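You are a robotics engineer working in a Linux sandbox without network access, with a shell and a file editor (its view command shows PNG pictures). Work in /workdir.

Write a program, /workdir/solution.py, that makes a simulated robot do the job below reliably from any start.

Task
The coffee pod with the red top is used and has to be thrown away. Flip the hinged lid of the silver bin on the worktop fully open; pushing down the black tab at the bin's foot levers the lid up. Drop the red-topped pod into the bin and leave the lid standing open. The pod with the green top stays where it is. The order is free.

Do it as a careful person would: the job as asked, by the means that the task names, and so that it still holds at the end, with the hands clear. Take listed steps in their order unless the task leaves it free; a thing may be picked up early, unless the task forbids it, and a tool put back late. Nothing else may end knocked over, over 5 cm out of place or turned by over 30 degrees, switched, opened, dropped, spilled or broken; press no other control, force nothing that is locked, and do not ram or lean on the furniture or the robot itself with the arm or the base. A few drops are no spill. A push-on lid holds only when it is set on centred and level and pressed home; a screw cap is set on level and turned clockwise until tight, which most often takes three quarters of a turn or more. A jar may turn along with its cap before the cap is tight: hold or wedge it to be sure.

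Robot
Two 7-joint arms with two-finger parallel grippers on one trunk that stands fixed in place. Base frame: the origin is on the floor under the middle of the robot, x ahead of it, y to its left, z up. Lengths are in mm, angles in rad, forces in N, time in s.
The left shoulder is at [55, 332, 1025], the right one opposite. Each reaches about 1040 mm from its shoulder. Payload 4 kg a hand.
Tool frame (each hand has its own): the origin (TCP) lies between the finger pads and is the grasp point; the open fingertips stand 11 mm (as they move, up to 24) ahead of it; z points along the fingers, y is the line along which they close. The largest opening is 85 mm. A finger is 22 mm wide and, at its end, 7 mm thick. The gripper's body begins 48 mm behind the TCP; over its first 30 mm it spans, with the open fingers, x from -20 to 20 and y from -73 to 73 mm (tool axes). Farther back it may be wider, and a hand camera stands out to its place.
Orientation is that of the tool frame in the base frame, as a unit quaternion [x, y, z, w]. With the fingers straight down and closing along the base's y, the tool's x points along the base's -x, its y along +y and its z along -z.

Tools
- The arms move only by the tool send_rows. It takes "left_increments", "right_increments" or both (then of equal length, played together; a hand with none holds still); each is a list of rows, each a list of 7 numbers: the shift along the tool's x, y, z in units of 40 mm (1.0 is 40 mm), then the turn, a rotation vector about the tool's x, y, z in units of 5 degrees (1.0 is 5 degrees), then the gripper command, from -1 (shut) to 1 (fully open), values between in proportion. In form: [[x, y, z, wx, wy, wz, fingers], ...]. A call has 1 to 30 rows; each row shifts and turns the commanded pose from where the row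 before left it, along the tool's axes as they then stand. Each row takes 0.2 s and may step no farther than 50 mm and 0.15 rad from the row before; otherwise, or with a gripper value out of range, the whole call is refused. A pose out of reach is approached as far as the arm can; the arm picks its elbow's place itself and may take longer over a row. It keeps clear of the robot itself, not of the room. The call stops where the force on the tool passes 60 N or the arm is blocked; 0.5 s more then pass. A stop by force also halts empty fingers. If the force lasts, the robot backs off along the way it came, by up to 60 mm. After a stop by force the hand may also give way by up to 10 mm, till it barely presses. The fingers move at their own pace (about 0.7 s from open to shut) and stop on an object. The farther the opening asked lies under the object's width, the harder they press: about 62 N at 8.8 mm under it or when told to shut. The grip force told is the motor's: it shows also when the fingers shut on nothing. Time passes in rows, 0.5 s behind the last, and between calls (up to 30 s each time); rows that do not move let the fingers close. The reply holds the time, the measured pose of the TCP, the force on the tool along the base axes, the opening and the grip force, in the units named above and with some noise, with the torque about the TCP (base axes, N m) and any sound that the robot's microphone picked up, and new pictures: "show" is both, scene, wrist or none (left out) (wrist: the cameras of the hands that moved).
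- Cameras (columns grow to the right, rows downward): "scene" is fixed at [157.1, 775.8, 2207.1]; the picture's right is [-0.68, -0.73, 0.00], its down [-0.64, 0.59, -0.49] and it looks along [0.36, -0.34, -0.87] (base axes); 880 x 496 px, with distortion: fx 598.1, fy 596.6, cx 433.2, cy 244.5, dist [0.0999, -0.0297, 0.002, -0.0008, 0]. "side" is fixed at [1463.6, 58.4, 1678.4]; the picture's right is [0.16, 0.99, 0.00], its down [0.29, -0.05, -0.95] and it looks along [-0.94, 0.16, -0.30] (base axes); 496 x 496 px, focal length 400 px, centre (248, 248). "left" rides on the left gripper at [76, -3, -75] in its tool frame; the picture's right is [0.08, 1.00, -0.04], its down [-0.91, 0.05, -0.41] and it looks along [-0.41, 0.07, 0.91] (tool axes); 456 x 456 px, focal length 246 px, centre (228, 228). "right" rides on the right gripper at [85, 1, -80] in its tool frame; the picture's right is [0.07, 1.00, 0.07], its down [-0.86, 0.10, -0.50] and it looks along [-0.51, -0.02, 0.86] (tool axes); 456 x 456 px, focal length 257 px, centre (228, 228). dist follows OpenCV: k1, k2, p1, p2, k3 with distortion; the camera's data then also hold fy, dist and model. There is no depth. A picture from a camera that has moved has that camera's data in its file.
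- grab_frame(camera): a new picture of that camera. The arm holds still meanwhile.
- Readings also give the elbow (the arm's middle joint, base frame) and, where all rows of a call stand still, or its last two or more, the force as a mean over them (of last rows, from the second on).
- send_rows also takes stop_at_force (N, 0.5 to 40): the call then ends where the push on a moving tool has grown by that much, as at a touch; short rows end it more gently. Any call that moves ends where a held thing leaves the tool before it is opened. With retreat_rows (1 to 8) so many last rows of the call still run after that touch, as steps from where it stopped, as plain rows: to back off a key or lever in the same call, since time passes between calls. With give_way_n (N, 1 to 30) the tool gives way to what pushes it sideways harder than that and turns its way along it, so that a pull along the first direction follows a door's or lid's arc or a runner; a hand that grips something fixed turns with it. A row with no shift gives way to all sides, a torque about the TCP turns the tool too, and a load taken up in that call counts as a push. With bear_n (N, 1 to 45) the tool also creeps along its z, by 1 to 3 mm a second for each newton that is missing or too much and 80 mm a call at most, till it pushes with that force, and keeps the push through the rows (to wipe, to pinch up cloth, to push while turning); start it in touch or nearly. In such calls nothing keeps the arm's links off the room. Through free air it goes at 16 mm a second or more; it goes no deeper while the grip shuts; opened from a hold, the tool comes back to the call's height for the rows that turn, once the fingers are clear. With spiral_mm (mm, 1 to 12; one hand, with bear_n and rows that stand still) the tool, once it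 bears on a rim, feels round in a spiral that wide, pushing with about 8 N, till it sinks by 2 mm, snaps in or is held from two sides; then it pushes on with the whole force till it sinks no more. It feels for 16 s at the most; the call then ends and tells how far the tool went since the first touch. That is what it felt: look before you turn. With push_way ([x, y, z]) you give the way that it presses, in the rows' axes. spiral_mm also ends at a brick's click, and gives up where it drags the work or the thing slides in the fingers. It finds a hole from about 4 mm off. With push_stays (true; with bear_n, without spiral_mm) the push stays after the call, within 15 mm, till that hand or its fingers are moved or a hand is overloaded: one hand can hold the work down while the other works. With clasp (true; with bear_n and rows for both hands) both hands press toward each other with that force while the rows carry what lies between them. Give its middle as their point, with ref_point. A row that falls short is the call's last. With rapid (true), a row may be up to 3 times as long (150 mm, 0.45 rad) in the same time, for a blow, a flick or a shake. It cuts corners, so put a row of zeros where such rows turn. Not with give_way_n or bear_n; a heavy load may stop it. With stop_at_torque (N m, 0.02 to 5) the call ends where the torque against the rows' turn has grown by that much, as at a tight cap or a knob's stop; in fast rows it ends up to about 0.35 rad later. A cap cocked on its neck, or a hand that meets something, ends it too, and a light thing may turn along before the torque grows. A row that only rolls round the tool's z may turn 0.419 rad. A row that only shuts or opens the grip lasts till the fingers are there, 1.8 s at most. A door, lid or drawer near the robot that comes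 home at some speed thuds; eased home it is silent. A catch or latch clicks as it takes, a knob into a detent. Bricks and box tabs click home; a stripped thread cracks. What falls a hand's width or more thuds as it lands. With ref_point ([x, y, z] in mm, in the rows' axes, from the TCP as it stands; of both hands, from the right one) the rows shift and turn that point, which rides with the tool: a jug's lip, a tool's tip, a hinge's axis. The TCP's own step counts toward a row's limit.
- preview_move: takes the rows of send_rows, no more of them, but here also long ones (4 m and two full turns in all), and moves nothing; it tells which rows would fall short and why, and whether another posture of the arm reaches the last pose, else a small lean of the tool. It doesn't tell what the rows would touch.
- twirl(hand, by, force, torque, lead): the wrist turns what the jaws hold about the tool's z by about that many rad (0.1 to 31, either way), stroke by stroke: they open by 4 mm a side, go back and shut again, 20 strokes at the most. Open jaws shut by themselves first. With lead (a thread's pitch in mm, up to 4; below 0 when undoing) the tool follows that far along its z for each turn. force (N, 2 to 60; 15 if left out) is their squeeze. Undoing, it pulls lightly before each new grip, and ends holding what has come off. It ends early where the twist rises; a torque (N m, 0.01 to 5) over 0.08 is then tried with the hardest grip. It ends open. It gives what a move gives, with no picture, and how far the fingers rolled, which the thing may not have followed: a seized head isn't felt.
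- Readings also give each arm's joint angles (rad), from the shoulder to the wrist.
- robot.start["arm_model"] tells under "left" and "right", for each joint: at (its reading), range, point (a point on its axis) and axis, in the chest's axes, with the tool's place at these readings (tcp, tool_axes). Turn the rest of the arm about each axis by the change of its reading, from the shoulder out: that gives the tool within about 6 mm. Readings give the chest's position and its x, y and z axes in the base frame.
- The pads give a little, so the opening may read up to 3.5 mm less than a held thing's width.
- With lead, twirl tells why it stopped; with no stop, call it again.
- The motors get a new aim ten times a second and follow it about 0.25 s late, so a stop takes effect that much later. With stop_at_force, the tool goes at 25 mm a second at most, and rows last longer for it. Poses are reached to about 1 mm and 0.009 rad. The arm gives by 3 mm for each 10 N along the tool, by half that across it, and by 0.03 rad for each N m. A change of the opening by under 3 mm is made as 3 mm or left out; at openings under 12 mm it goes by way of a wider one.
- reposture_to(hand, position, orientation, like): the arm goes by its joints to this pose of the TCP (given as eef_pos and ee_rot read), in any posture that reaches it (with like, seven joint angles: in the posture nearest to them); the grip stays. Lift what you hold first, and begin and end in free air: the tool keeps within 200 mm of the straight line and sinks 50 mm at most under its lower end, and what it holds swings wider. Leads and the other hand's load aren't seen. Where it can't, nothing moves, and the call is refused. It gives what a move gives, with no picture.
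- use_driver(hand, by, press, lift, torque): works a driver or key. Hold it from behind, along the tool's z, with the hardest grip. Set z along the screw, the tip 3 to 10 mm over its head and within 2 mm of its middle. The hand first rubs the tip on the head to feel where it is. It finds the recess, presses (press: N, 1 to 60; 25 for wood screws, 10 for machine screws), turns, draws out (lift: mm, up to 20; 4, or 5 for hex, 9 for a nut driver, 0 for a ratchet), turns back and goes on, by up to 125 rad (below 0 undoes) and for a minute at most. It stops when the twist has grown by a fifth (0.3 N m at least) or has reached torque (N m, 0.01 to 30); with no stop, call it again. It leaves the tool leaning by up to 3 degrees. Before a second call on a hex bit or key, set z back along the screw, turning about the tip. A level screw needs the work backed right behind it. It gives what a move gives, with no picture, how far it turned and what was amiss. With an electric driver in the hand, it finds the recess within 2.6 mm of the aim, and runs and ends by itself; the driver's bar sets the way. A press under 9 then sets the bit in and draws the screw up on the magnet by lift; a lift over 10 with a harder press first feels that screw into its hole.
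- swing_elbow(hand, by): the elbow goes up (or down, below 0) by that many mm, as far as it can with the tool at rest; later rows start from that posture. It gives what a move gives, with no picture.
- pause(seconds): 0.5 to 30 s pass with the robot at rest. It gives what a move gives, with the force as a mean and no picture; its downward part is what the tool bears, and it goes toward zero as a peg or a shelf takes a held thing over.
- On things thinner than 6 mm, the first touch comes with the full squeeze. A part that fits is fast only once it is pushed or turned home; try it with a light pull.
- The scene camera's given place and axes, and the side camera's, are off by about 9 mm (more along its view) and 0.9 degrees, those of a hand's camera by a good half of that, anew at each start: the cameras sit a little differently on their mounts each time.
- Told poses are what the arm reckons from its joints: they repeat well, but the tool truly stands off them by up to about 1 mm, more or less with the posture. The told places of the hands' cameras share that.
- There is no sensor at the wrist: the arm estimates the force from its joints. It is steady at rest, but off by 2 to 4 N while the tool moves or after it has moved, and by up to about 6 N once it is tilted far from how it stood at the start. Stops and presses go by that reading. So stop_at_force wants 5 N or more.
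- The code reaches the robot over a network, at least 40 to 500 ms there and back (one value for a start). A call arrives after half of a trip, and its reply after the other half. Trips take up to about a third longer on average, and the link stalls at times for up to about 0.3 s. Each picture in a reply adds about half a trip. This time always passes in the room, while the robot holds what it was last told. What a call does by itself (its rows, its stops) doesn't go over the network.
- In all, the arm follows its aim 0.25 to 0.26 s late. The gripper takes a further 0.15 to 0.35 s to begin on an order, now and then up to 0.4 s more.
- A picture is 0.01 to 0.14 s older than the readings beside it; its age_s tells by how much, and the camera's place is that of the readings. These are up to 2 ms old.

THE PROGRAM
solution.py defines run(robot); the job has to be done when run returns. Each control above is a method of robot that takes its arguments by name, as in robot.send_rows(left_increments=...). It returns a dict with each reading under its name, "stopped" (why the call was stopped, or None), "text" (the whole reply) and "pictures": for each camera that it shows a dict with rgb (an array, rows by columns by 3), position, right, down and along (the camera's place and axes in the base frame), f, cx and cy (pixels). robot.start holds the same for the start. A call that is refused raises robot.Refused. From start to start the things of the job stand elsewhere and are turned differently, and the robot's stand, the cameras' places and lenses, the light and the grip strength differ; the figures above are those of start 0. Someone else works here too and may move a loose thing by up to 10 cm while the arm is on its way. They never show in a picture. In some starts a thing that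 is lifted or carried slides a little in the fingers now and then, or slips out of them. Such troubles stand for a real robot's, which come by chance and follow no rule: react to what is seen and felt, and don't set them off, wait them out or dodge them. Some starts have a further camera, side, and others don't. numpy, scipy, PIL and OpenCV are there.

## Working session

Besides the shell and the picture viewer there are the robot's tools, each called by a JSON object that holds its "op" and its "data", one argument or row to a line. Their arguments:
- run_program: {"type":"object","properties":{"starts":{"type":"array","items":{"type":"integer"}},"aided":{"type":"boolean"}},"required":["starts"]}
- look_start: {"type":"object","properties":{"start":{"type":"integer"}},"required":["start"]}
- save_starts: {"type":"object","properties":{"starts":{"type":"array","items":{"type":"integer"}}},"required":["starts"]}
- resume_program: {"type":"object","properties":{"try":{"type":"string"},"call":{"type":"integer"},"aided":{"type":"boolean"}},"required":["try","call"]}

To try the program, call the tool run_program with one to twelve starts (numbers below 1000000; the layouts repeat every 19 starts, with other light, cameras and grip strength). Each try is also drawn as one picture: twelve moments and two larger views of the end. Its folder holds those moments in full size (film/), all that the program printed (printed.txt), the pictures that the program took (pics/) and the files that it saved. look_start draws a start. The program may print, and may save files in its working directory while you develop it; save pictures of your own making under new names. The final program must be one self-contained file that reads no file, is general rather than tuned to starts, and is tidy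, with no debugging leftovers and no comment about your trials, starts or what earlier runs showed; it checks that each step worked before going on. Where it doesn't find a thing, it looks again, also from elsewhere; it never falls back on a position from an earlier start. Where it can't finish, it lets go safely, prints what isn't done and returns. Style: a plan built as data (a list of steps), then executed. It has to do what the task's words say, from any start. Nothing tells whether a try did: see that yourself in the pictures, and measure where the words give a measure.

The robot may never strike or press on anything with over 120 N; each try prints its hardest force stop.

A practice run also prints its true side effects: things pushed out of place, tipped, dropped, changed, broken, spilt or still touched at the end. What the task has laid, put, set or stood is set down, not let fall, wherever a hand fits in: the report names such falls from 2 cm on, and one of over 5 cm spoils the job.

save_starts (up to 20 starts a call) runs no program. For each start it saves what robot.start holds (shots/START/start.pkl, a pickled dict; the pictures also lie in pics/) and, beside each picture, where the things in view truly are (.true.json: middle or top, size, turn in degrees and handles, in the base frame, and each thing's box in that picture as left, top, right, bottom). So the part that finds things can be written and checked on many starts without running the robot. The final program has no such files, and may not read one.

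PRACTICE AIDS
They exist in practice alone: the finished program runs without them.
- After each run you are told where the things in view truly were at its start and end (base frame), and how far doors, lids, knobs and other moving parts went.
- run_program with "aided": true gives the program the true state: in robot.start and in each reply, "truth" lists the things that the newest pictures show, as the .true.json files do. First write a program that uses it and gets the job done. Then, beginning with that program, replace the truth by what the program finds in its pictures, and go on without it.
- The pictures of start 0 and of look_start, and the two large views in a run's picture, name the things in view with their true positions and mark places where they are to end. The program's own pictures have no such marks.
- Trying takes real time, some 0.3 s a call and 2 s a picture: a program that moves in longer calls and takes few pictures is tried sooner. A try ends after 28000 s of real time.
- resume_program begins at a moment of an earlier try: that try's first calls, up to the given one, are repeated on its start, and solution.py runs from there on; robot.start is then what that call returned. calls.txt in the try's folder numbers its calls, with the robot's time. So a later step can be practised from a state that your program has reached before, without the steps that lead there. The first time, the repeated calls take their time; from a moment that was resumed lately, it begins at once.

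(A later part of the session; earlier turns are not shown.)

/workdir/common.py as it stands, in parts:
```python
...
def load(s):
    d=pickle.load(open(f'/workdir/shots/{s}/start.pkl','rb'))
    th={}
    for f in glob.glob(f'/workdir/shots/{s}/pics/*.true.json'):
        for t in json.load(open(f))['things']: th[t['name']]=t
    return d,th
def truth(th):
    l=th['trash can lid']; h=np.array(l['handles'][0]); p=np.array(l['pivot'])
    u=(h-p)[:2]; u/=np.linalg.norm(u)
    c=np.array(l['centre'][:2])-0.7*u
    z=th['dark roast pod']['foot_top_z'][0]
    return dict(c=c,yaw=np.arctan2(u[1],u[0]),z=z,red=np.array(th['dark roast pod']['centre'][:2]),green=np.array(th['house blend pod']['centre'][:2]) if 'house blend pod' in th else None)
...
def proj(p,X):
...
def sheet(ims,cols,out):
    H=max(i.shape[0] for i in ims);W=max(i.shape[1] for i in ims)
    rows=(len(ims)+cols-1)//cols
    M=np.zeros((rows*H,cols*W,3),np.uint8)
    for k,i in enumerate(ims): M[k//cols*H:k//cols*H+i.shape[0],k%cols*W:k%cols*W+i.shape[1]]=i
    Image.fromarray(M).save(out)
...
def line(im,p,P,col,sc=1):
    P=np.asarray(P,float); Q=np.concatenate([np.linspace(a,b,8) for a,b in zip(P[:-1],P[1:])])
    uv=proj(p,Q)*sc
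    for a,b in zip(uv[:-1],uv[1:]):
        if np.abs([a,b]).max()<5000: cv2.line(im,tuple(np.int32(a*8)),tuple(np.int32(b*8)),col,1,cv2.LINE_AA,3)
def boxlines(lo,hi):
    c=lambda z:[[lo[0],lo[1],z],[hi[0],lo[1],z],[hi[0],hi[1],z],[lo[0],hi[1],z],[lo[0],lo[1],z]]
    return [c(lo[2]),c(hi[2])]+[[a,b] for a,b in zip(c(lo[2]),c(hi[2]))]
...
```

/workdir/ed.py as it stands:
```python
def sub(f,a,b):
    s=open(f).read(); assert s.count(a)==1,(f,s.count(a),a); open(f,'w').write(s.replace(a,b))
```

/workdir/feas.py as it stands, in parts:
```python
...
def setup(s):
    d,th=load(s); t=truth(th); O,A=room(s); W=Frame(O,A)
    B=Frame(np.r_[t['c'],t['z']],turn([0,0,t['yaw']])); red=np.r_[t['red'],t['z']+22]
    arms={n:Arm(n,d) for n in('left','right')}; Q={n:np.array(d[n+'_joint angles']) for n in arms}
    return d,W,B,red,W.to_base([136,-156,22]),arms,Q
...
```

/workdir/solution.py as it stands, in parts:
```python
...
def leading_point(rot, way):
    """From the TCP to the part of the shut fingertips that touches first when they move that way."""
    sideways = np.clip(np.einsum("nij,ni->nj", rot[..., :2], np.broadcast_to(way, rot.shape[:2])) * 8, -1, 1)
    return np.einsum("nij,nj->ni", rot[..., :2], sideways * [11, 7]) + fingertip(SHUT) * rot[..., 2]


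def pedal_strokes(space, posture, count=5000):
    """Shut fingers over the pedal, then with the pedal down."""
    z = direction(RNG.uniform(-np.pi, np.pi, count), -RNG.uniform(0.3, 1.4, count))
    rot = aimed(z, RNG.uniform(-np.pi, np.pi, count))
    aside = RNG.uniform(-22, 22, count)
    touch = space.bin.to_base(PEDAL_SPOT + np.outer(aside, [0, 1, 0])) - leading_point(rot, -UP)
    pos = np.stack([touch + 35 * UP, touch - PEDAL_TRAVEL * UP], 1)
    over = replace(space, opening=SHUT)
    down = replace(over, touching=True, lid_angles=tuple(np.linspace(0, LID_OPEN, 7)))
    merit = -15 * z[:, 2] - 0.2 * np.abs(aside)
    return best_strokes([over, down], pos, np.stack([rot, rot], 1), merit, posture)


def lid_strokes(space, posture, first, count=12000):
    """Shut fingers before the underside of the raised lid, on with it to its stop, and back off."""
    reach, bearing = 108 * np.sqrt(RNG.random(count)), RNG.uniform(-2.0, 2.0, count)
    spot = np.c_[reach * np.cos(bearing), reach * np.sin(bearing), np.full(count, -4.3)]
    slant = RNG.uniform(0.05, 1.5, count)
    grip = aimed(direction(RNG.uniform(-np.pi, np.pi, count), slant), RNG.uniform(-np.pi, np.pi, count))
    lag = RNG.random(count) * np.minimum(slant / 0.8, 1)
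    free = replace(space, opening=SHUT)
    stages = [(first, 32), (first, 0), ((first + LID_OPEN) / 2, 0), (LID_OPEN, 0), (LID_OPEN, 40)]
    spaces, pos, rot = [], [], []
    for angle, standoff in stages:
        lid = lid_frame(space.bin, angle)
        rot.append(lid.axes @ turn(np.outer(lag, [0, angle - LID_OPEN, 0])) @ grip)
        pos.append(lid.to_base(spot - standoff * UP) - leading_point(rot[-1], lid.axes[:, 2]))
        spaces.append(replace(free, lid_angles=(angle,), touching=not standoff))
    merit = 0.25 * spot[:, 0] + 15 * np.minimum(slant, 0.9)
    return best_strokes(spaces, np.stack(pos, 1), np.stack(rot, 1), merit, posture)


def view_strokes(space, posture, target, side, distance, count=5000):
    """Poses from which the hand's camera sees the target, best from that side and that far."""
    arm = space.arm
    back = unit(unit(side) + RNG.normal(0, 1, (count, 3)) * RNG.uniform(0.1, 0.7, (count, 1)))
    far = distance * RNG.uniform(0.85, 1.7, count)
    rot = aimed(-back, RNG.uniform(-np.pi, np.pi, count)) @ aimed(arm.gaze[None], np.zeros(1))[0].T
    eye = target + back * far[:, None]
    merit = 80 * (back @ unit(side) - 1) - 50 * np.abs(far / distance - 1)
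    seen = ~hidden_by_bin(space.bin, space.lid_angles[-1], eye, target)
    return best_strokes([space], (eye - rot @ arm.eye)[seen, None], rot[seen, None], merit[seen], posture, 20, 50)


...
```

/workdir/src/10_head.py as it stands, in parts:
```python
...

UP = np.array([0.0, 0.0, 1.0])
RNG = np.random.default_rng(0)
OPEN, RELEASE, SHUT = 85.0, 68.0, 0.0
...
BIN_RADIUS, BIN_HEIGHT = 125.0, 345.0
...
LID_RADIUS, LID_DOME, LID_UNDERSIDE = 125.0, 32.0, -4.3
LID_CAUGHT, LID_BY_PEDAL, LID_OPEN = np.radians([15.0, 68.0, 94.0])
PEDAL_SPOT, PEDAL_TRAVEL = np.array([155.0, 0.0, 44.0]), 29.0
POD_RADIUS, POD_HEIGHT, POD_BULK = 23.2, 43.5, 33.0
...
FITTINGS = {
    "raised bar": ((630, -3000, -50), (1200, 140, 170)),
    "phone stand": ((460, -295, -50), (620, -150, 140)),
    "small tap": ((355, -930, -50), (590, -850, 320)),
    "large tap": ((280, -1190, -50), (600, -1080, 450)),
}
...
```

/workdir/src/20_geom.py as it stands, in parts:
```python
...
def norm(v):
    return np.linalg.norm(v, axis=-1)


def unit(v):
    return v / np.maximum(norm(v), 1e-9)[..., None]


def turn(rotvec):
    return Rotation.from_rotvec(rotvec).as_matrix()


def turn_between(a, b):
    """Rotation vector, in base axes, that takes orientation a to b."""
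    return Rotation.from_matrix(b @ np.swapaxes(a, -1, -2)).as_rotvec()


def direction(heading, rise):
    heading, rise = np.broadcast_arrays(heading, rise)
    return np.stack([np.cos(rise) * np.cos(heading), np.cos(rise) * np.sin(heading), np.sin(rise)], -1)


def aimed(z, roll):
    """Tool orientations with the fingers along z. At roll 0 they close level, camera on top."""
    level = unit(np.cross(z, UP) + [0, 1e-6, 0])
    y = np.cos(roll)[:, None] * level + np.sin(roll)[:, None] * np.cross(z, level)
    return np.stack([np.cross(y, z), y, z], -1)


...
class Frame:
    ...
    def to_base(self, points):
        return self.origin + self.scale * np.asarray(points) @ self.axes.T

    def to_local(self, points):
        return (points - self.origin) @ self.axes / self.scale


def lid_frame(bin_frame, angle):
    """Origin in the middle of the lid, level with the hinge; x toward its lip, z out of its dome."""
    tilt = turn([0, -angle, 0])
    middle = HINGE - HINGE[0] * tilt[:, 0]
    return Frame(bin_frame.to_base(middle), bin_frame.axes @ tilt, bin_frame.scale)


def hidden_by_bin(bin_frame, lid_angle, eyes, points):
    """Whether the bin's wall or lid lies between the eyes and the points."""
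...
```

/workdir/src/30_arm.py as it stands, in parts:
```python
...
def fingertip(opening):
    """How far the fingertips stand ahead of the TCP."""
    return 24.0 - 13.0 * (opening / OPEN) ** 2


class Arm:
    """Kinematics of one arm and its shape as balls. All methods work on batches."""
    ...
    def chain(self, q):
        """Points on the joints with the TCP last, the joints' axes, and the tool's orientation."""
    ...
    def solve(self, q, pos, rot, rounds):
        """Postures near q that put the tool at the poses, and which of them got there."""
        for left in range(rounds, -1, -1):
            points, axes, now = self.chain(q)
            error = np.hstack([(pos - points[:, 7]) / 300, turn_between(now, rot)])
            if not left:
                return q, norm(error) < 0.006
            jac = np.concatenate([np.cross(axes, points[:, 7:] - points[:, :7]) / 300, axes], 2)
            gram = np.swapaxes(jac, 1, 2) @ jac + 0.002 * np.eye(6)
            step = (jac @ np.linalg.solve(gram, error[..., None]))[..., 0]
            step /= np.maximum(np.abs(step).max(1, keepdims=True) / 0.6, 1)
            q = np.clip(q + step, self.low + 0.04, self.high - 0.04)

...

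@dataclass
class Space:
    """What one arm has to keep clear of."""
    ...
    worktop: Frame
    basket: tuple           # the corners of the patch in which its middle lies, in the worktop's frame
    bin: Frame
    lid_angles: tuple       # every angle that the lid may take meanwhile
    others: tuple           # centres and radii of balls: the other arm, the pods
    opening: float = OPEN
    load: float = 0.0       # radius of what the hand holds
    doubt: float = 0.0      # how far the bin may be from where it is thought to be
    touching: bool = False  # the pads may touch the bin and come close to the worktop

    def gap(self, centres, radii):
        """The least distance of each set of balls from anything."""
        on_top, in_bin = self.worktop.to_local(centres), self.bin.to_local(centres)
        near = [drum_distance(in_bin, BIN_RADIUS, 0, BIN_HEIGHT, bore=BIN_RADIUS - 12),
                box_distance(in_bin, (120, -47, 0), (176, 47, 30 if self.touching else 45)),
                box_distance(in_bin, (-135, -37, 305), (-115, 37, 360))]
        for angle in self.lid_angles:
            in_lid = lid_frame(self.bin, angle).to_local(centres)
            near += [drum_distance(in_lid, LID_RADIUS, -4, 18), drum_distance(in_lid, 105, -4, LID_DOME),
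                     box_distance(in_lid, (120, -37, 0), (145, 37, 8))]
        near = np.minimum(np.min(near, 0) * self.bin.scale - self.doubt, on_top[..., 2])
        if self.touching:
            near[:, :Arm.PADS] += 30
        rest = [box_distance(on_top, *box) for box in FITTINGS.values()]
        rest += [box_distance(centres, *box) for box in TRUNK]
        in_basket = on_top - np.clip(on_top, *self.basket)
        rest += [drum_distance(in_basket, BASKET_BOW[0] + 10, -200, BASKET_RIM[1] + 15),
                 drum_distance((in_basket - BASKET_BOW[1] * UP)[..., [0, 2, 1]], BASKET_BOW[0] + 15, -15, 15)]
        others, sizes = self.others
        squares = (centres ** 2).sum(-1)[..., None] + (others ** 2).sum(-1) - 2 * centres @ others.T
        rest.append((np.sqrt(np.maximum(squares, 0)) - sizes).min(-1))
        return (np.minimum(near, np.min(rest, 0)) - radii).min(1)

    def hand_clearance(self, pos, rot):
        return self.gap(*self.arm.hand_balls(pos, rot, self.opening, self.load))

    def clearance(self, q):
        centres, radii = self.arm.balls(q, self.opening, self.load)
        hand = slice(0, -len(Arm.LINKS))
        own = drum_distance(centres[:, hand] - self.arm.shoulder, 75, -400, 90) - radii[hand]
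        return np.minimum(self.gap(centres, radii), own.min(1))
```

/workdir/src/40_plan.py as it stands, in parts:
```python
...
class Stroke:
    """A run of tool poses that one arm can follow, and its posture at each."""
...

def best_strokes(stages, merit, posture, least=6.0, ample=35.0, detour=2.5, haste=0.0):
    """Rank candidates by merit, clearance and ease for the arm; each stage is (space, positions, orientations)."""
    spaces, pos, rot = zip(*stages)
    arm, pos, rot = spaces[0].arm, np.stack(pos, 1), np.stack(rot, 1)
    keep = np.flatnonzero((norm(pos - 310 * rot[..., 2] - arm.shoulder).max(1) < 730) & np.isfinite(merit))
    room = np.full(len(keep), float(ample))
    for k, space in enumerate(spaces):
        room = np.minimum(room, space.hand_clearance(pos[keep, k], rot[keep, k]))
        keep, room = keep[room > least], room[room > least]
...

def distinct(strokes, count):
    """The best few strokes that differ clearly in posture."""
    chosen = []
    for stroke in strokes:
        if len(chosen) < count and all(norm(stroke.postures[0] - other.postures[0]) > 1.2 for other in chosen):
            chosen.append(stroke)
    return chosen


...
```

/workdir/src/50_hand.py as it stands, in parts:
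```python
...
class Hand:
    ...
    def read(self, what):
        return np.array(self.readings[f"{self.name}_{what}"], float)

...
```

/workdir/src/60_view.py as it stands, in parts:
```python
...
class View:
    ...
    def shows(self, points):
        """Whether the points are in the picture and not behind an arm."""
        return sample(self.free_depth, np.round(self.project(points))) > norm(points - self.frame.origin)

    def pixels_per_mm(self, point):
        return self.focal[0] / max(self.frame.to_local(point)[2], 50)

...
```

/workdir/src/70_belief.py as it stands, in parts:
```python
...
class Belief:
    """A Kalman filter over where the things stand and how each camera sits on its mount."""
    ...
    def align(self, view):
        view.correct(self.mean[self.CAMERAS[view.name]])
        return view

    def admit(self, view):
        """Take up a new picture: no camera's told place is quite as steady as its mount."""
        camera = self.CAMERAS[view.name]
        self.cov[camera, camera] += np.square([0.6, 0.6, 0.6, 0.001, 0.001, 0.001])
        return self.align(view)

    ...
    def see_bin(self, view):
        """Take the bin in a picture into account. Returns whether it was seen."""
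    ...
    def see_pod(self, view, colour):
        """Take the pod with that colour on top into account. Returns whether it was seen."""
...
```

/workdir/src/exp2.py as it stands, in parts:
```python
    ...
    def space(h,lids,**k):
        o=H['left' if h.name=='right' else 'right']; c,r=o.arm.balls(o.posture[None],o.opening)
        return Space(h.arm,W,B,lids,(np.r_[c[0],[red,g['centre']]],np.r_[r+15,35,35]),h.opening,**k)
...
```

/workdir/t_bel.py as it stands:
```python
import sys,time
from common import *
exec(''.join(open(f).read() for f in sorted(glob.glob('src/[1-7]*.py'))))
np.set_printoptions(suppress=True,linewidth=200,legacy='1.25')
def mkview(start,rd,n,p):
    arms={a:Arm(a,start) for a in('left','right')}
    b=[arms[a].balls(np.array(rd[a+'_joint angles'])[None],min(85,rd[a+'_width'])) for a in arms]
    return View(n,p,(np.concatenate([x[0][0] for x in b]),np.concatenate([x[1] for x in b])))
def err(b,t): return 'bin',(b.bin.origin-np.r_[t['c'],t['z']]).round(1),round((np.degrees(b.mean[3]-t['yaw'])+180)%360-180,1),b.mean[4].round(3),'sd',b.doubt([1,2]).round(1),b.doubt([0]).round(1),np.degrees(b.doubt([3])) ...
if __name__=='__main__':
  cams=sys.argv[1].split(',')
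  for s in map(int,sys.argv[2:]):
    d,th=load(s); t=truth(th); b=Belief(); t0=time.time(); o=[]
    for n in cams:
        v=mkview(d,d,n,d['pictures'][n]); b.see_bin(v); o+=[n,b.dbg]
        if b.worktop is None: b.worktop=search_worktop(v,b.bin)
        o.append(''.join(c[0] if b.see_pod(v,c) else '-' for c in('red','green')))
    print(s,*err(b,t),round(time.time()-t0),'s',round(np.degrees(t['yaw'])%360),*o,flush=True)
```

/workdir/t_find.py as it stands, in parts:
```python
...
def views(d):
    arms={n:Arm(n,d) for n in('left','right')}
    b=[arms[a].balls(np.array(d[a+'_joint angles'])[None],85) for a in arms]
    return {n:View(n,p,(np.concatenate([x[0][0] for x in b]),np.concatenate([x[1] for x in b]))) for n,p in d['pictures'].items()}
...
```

```bash
cd /workdir && python - <<'EOF'
from ed import sub
f='src/30_arm.py'
sub(f,'(176, 47, 30 if self.touching else 45)','(176, 47, self.pedal)')
sub(f,"    touching: bool","    pedal: float = 45.0     # the height of the pedal\n    touching: bool")
sub(f,'near[:, :Arm.PADS] += 30','near[:, :Arm.PADS] += 40')
s=open('src/40_plan.py').read()
a=s.index('def best_strokes'); b=s.index('def distinct')
s=s[:a]+'''def best_strokes(shape, posture, least=6.0, ample=35.0, detour=2.5, haste=0.0):
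    """Breed strokes of one shape for merit, clearance and ease. Returns the workable ones, best first.

    shape(pick) draws its free quantities by pick(low, high). It returns their merit and a list of
    stages, each with a space, positions and orientations.
    """
    def express(genes):
        columns = iter(genes.T)
        merit, stages = shape(lambda low, high: low + (high - low) * next(columns))
        spaces, pos, rot = zip(*stages)
        return merit, spaces, np.stack(pos, 1), np.stack(rot, 1)

    def parents(fitness, count):
        pool = np.argsort(-fitness)[:max(np.sum(fitness > UNFIT), 120)]
        return pool[(RNG.random(count) ** 2 * len(pool)).astype(int)]

    def mutated(genes, width):
        return (genes + RNG.normal(0, width, genes.shape) * RNG.random((len(genes), 1))) % 1

    genes = RNG.random((3000, 14))
    for last in (False, False, False, True):
        merit, spaces, pos, rot = express(genes)
        arm = spaces[0].arm
        room = np.min([space.hand_clearance(pos[:, k], rot[:, k]) for k, space in enumerate(spaces)], 0)
        lack = np.maximum(least - room, 0.3 * (norm(pos - 310 * rot[..., 2] - arm.shoulder).max(1) - 720))
        fitness = np.where(lack > 0, UNFIT - lack, merit + np.minimum(room, ample))
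        if last or np.sum(fitness > UNFIT) > 300:
            break
        genes = mutated(genes[parents(fitness, 2000)], 0.2)

    genes = genes[parents(fitness, 1000)]
    seeds = RNG.uniform(arm.low, arm.high, (len(genes), 7)) * 0.8
    seeds[::2] = posture + RNG.normal(0, 0.5, seeds[::2].shape)
    strokes = []
    for rounds in (35, 10, 10):
        merit, spaces, pos, rot = express(genes)
        track, missed = [np.clip(seeds, arm.low, arm.high)], 0.0
        for k in range(len(spaces)):
            reached, error = arm.solve(track[-1], pos[:, k], rot[:, k], 6 if k else rounds)
            track, missed = track + [reached], np.maximum(missed, error)
        room = np.min([space.clearance(q) for space, q in zip(spaces, track[1:])], 0)
        slack = np.min([arm.slack(q) for q in track[1:]], 0)
        track = np.stack(track[1:], 1)
        jump = np.abs(np.diff(track, axis=1)).max((1, 2), initial=0)
        elbow = arm.chain(track[:, -1])[0][:, 3, 2] - arm.shoulder[2]
        lack = np.max([missed - 2, least - room, 100 * (0.07 - slack), 100 * (jump - 0.65)], 0)
        score = (merit + np.minimum(room, ample) + 50 * np.minimum(slack, 0.35) + 0.03 * np.minimum(elbow, 250)
                 - detour * norm(track[:, 0] - posture) - haste * jump)
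        fitness = np.where(lack > 0, UNFIT - lack, score)
        strokes += [Stroke(score[i], spaces[0], pos[i], rot[i], track[i]) for i in np.flatnonzero(fitness > UNFIT)]
        chosen = parents(fitness, 400)
        genes, seeds = mutated(genes[chosen], 0.1), track[chosen, 0] + RNG.normal(0, 0.15, (len(chosen), 7))
    return sorted(strokes, key=lambda stroke: -stroke.score)


'''+s[b:]
s=s.replace('@dataclass\nclass Stroke','UNFIT = -1000.0\n\n\n@dataclass\nclass Stroke')
open('src/40_plan.py','w').write(s)
sub(f,'and which of them got there','and by about how many mm they miss them')
sub(f,'return q, norm(error) < 0.006','return q, 300 * norm(error)')
EOF
cat > src/45_strokes.py <<'EOF'
def leading_point(rot, way):
    """From the TCP to the part of the shut fingertips that touches first when they move that way."""
    sideways = np.clip(np.einsum("nij,ni->nj", rot[..., :2], np.broadcast_to(way, rot.shape[:2])) * 8, -1, 1)
    return np.einsum("nij,nj->ni", rot[..., :2], sideways * [11, 7]) + fingertip(SHUT) * rot[..., 2]


def pedal_stages(space, rot, pick):
    """Shut fingers over the pedal, then with the pedal down."""
    out, aside = pick(-4, 12), pick(-35, 35)
    touch = space.bin.to_base(PEDAL_SPOT + np.c_[out, aside, 0 * out]) - leading_point(rot, -UP)
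    over = replace(space, opening=SHUT, lid_angles=(0.0,))
    down = replace(over, touching=True, pedal=18.0, lid_angles=tuple(np.linspace(0, LID_OPEN, 7)))
    merit = -0.012 * aside ** 2 - 0.1 * out ** 2
    return merit, [(over, touch + 35 * UP, rot), (down, touch - PEDAL_TRAVEL * UP, rot)]


def lid_stage(space, angle, spot, rot, standoff=0.0):
    """Shut fingertips at, or a little before, a spot on the lid's underside."""
    lid = lid_frame(space.bin, angle)
    pos = lid.to_base(spot + (LID_UNDERSIDE - standoff) * UP) - leading_point(rot, lid.axes[:, 2])
    return replace(space, opening=SHUT, lid_angles=(angle,), touching=not standoff), pos, rot


def pedal_strokes(space, posture):
    def shape(pick):
        steep = pick(0.3, 1.4)
        merit, stages = pedal_stages(space, aimed(direction(pick(-PI, PI), -steep), pick(-PI, PI)), pick)
        return merit + 15 * np.sin(steep), stages

    return best_strokes(shape, posture)


def push_strokes(space, posture, first):
    """Shut fingers before the underside of the raised lid, on with it to its stop, and back off."""
    def shape(pick):
        spot = direction(pick(-2, 2), 0.0) * 108 * np.sqrt(pick(0, 1))[:, None]
        slant = pick(0.05, 1.5)
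        grip = aimed(direction(pick(-PI, PI), slant), pick(-PI, PI))
        lag = pick(0, 1) * np.minimum(slant / 0.8, 1)
        stages = []
        for angle, standoff in [(first, 32), (first, 0), ((first + LID_OPEN) / 2, 0), (LID_OPEN, 0), (LID_OPEN, 40)]:
            rot = lid_frame(space.bin, angle).axes @ turn(np.outer(lag, [0, angle - LID_OPEN, 0])) @ grip
            stages.append(lid_stage(space, angle, spot, rot, standoff))
        return 0.25 * spot[:, 0] + 15 * np.minimum(slant, 0.9), stages

    return best_strokes(shape, posture)


def catch_strokes(space, posture):
    """For one hand alone: pedal down, up under the sinking lid, on with it to its stop, and back off."""
    def shape(pick):
        bearing, roll = pick(-0.9, 0.9), pick(-PI, PI)
        spot = direction(bearing, 0.0) * pick(92, 106)[:, None]
        heading = np.arctan2(*space.bin.axes[1::-1, 0]) + PI + bearing + pick(-1.3, 1.3)
        low = aimed(direction(heading + pick(-0.5, 0.5), -pick(0.3, 0.9)), roll + pick(-0.5, 0.5))
        level = aimed(direction(heading, pick(-0.3, 0.25)), roll)
        high = aimed(direction(heading + pick(-0.8, 0.8), pick(0, 1)), roll + pick(-1.2, 1.2))
        merit, stages = pedal_stages(space, low, pick)
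        start, caught = stages[-1][1], lid_stage(space, LID_CAUGHT, spot, level)[1]
        beside = caught + 66 * unit(spot) @ space.bin.axes.T
        lid_shut = replace(stages[0][0], touching=True)
        for share, pos in ((0.33, start + 0.36 * (beside - start)), (0.66, start + 0.72 * (beside - start)),
                           (0.95, 0.55 * beside + 0.45 * caught), (1.0, caught)):
            stages.append((lid_shut, pos, turn(share * turn_between(low, level)) @ low))
        for share in np.linspace(0, 1, 8):
            angle = LID_CAUGHT + share * (LID_OPEN - LID_CAUGHT)
            stages.append(lid_stage(space, angle, spot, turn(share * turn_between(level, high)) @ level))
        stages.append(lid_stage(space, LID_OPEN, spot, high, 40))
        slant = high[..., 2] @ lid_frame(space.bin, LID_OPEN).axes[:, 2]
        return np.where(slant > 0.03, merit + 10 * slant - 5 * np.abs(bearing), 2 * UNFIT), stages

    return best_strokes(shape, posture, haste=40)


def grasp_strokes(space, posture, middle):
    """Open fingers short of the pod, round it, and lifting it."""
    def shape(pick):
        lean = pick(0.02, 1.1)
        rot = aimed(direction(pick(-PI, PI), lean - PI / 2), PI * np.round(pick(0, 1)))
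        at, free = np.tile(middle, (len(rot), 1)), replace(space, opening=OPEN)
        return -12 * np.abs(lean - 0.4), [(free, at - 85 * rot[..., 2], rot), (replace(free, touching=True), at, rot),
                                          (replace(free, opening=2 * POD_RADIUS), at + 60 * UP, rot)]

    return best_strokes(shape, posture)


def drop_strokes(space, posture):
    """The pod over the bin's mouth, then in it."""
    def shape(pick):
        lean, aside, height = pick(0.05, 1.5), pick(0, 55), pick(-30, 50)
        rot = aimed(direction(pick(-PI, PI), lean - PI / 2), PI * np.round(pick(0, 1)) + pick(-0.3, 0.3))
        at = space.bin.to_base(direction(pick(-PI, PI), 0.0) * aside[:, None] + np.outer(BIN_HEIGHT + height, UP))
        over = at - 45 * rot[..., 2] + np.outer(55 - height - 30 * np.cos(lean), UP).clip(0)
        return -0.25 * (aside + height), [(replace(space, opening=2 * POD_RADIUS, load=POD_BULK), over, rot),
                                          (replace(space, opening=RELEASE, load=POD_BULK), at, rot)]

    return best_strokes(shape, posture, least=10, detour=6)


def view_strokes(space, posture, target, side, distance):
    """Poses from which the hand's camera sees the target, best from that side and that far."""
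    def shape(pick):
        back = unit(unit(side) + pick(0, 1.3)[:, None] * direction(pick(-PI, PI), np.arcsin(pick(-1, 1))))
        far = pick(0.85, 1.7)
        rot = aimed(-back, pick(-PI, PI)) @ aimed(space.arm.gaze[None], np.zeros(1))[0].T
        eye = target + distance * back * far[:, None]
        merit = 80 * (back @ unit(side) - 1) - 50 * np.abs(far - 1)
        merit[hidden_by_bin(space.bin, space.lid_angles[-1], eye, target)] = 2 * UNFIT
        return merit, [(space, eye - rot @ space.arm.eye, rot)]

    return best_strokes(shape, posture, least=20, ample=50, detour=5)


def rest_strokes(space, posture, things):
    """Poses beside the hand's own shoulder, well away from the things."""
    def shape(pick):
        pos = np.c_[pick(120, 380), pick(380, 640) * np.sign(space.arm.shoulder[1]), pick(1100, 1260)]
        rot = aimed(direction(pick(-PI, PI), -pick(0.9, 1.55)), pick(-PI, PI))
        return 0.2 * np.minimum(norm((pos[:, None] - things)[..., :2]).min(1), 480), [(space, pos, rot)]

    return best_strokes(shape, posture, least=20, ample=70, detour=6)


EOF
export OMP_NUM_THREADS=1; (python feas.py 0 2 3 4 5 7 > /tmp/a 2>&1 & python feas.py 9 10 11 14 16 17 > /tmp/b 2>&1; wait); cat /tmp/a /tmp/b
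```

```text
Traceback (most recent call last):
  File "/workdir/feas.py", line 18, in <module>
    r=[pedal_strokes(sp,Q[n]),push_strokes(sp,Q[n],LID_BY_PEDAL),catch_strokes(sp,Q[n]),grasp_strokes(op,Q[n],red+11*UP),drop_strokes(op,Q[n])]
       ~~~~~~~~~~~~~^^^^^^^^^
  File "<string>", line 422, in pedal_strokes
  File "<string>", line 287, in best_strokes
  File "<string>", line 274, in express
  File "<string>", line 419, in shape
NameError: name 'PI' is not defined
Traceback (most recent call last):
  File "/workdir/feas.py", line 18, in <module>
    r=[pedal_strokes(sp,Q[n]),push_strokes(sp,Q[n],LID_BY_PEDAL),catch_strokes(sp,Q[n]),grasp_strokes(op,Q[n],red+11*UP),drop_strokes(op,Q[n])]
       ~~~~~~~~~~~~~^^^^^^^^^
  File "<string>", line 422, in pedal_strokes
  File "<string>", line 287, in best_strokes
  File "<string>", line 274, in express
  File "<string>", line 419, in shape
NameError: name 'PI' is not defined
```

```bash
cd /workdir && sed -i 's/^UP = np.array(\[0.0, 0.0, 1.0\])/PI, UP = np.pi, np.array([0.0, 0.0, 1.0])/' src/10_head.py && sed -i 's/np\.pi/PI/g' src/[2-7]*.py
export OMP_NUM_THREADS=1; (python feas.py 0 2 3 4 5 7 > /tmp/a 2>&1 & python feas.py 9 10 11 14 16 17 > /tmp/b 2>&1; wait); cat /tmp/a /tmp/b
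```

```text
0 [-3.  1. -5.] -0.5 [212.  97.] [368. 253.] 0.03 l ped:48 push:83 catch:20 grasp:56 drop:51 r ped:- push:- catch:- grasp:47 drop:- 20.4
2 [-8. 10. -1.] -0.5 [212.  97.] [368. 253.] 0.01 l ped:49 push:90 catch:28 grasp:56 drop:54 r ped:45 push:43 catch:- grasp:46 drop:12 18.4
3 [ 2. -6. -5.] 0.5 [284. 201.] [304. 225.] 0.15 l ped:45 push:82 catch:27 grasp:13 drop:40 r ped:22 push:50 catch:-7 grasp:50 drop:29 19.0
4 [-0.  3. -7.] -0.5 [212.  97.] [368. 253.] 0.08 l ped:44 push:85 catch:24 grasp:- drop:39 r ped:40 push:74 catch:13 grasp:47 drop:37 18.0
5 [-21.   3.   4.] 0.5 [224.  97.] [304. 237.] 0.12 l ped:39 push:76 catch:24 grasp:- drop:35 r ped:37 push:73 catch:18 grasp:57 drop:37 19.7
7 [ -9. -14.   8.] 1.0 [212.  97.] [368. 253.] 0.05 l ped:- push:55 catch:- grasp:- drop:37 r ped:- push:- catch:- grasp:49 drop:-4 18.9
9 [-6.  2.  5.] -2.5 [212.  97.] [368. 253.] 0.1 l ped:50 push:- catch:- grasp:- drop:18 r ped:46 push:90 catch:25 grasp:58 drop:54 17.6
10 [-11.  -4.   0.] 0.0 [328. 145.] [340. 161.] 0.21 l ped:28 push:58 catch:- grasp:24 drop:31 r ped:42 push:73 catch:21 grasp:46 drop:36 19.2
11 [ 5. -8. -0.] 0.0 [288. 141.] [300. 161.] 0.2 l ped:- push:- catch:- grasp:- drop:- r ped:41 push:74 catch:18 grasp:58 drop:39 20.4
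14 [ 0. 21. -3.] -1.0 [212.  97.] [368. 253.] 0.04 l ped:50 push:84 catch:24 grasp:55 drop:38 r ped:48 push:78 catch:27 grasp:57 drop:40 16.8
16 [ 4. -1. -1.] -0.0 [212.  97.] [368. 253.] 0.0 l ped:50 push:91 catch:28 grasp:54 drop:49 r ped:50 push:46 catch:- grasp:50 drop:29 18.4
17 [ -7. -11.   4.] 0.5 [212.  97.] [368. 253.] 0.0 l ped:52 push:92 catch:27 grasp:53 drop:49 r ped:50 push:71 catch:11 grasp:50 drop:29 17.2
```

```bash
cd /workdir && cat > dbg1.py <<'EOF'
from feas import *
import t_bel
s,n=7,'left'
d,W,B,red,green,arms,Q=setup(s)
F=dict(FITTINGS)
for K in[(np.array([212,97,0]),np.array([368,253,0])),(np.array([1212,97,0]),np.array([1368,253,0]))]:
  for drop in(None,'phone stand'):
    FITTINGS.clear(); FITTINGS.update({k:v for k,v in F.items() if k!=drop})
    sp=Space(arms[n],W,K,B,(0,),(np.array([red,green]),np.array([33,33])))
    r=pedal_strokes(sp,Q[n]); print(K[0],drop,r and (r[0].score,W.to_local(r[0].pos[1]).round(),(W.axes.T@r[0].rot[0]).T.round(2).tolist(),sp.clearance(r[0].postures[:1]),arms[n].slack(r[0].postures)))
ims=[]
for s in(7,26,10,14):
    d,th=load(s); O,A=room(s); b=Belief(); V=[mkview(d,d,n,d['pictures'][n]) for n in('scene','side','left','right')]
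    W=Frame(O,A); b.worktop=W
    for v in V: b.see_bin(v); b.see_pod(v,'red'); b.see_pod(v,'green')
    v=b.align(V[0]); p=dict(d['pictures']['scene']); p['position']=v.frame.origin; p['right'],p['down'],p['along']=v.frame.axes.T
    im=p['rgb'].copy()
    for box in F.values():
        for L in boxlines(np.maximum(box[0],[-9999,-1300,0]),box[1]): line(im,p,W.to_base(L),(255,0,0))
    ims.append(im)
sheet(ims,2,'v/a.png')
EOF
OMP_NUM_THREADS=1 python dbg1.py
```

```text
[212  97   0] None []
[212  97   0] phone stand (25.770630310687597, array([ 398., -377.,   38.]), [[0.99, 0.08, 0.13], [-0.04, -0.69, 0.73], [0.15, -0.72, -0.68]], array([11.31602388]), array([0.54163465, 0.60563191]))
[1212   97    0] None (19.066872724870873, array([ 396., -377.,   38.]), [[-0.84, 0.34, -0.42], [0.54, 0.46, -0.7], [-0.04, -0.82, -0.58]], array([-7.24610689]), array([0.33536605, 0.33805916]))
[1212   97    0] phone stand (28.928449200107508, array([ 389., -376.,   36.]), [[1.0, -0.01, -0.01], [-0.0, -0.67, 0.75], [-0.02, -0.75, -0.67]], array([14.8336631]), array([0.42378181, 0.49345943]))
```

View /workdir/v/a.png

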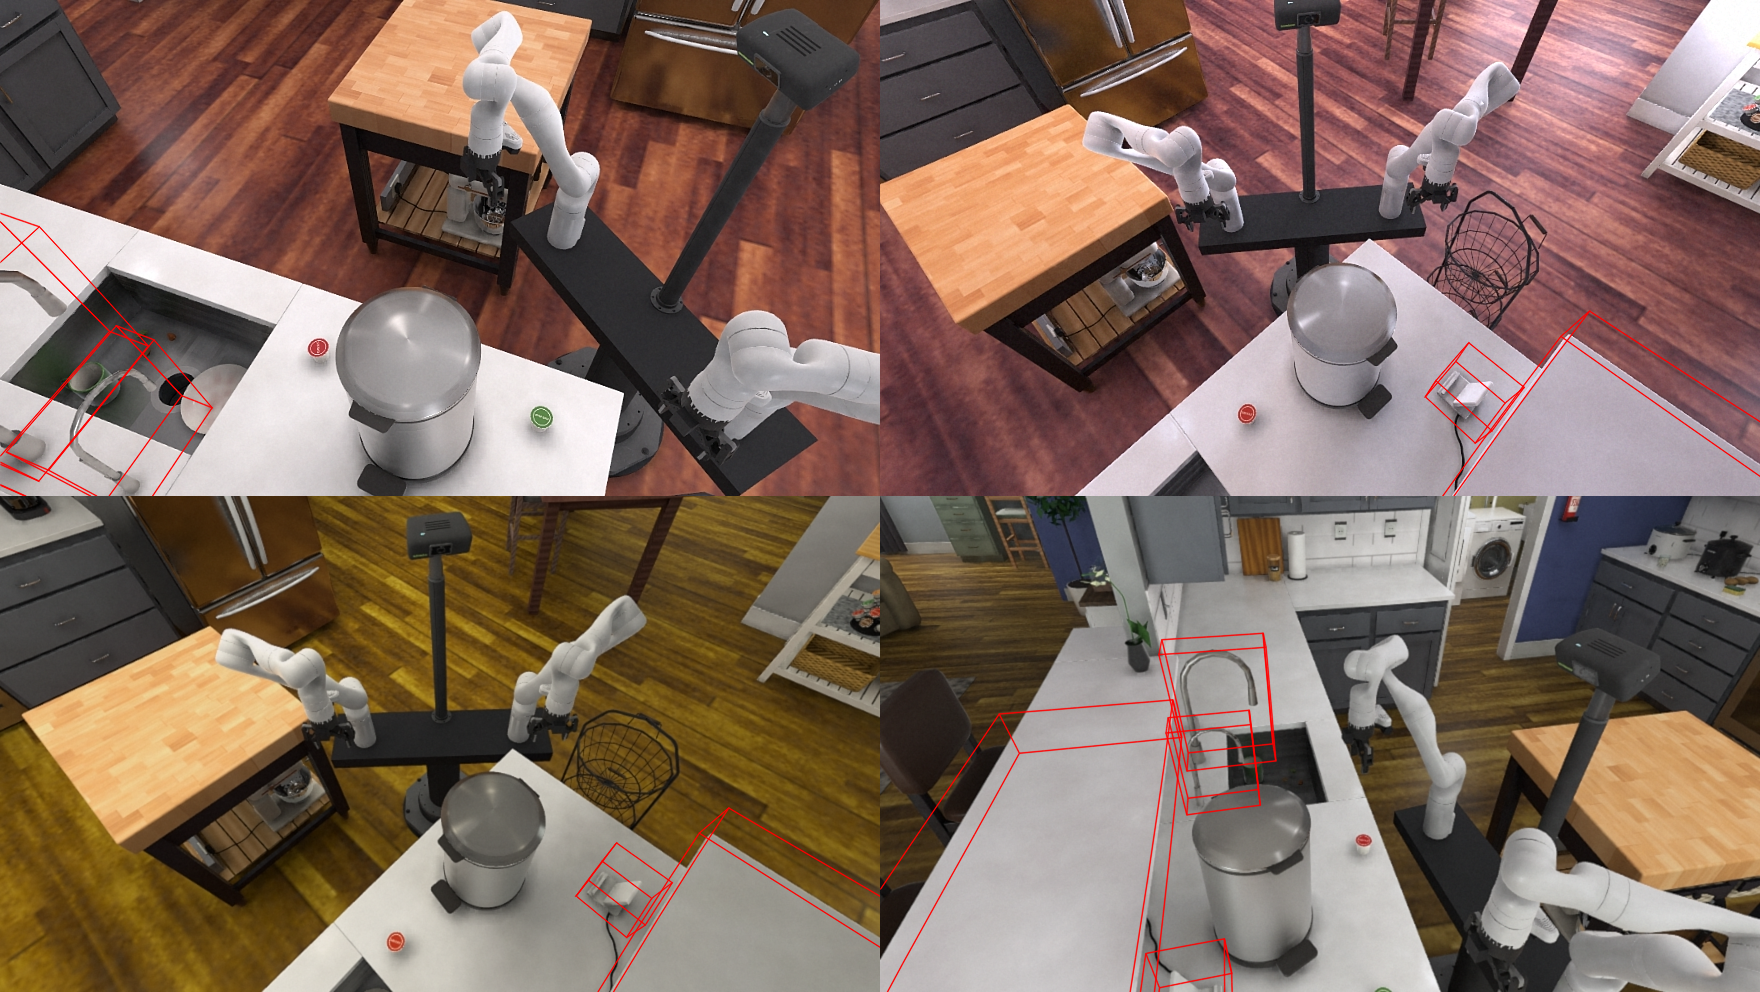

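```bash
cd /workdir && cat > dbg2.py <<'EOF'
from t_bel import *
import os
if not os.path.exists('/tmp/pv.pkl'):
  P=[]
  for s in(14,18,37):
    d,out=pickle.load(open(f'runs/009_start{s}/views.pkl','rb')); b=Belief(); W=Frame(*room(s)); W.origin[2]=truth(load(s)[1])['z']; b.worktop=W; V=[]
    for n,rd,p in [('scene',d,d['pictures']['scene']),('side',d,d['pictures']['side'])]+[(n,rd,r['pictures'][n]) for n,rd,r in out]:
        v=b.admit(mkview(d,rd,n,p)); b.see_bin(v); b.see_pod(v,'red'); b.see_pod(v,'green'); V.append((v,p))
    for v,p in V:
        b.align(v); p=dict(p); p['position']=v.frame.origin; p['right'],p['down'],p['along']=v.frame.axes.T
        c=W.to_base([540,-222,50])
        if v.shows(c[None])[0]: P.append((s,p,W.origin,W.axes,v.pixels_per_mm(c)))
  pickle.dump(P,open('/tmp/pv.pkl','wb'))
ims=[]
for s,p,O,A,k in pickle.load(open('/tmp/pv.pkl','rb')):
    W=Frame(O,A); sc=1.4/k; im=cv2.resize(p['rgb'],None,fx=sc,fy=sc,interpolation=cv2.INTER_CUBIC)
    for box in eval(sys.argv[1]):
        for L in boxlines(*box): line(im,p,W.to_base(L),(255,0,0),sc)
    u=proj(p,W.to_base([[540,-222,50]]))[0]*sc
    ims.append(cv2.getRectSubPix(im,(330,330),tuple(map(float,u))))
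sheet(ims[:15],5,'v/a.png')
EOF
OMP_NUM_THREADS=1 python dbg2.py "[((480,-265,0),(590,-180,30)),((520,-265,0),(590,-180,115))]"
```

```text
(no output)
```

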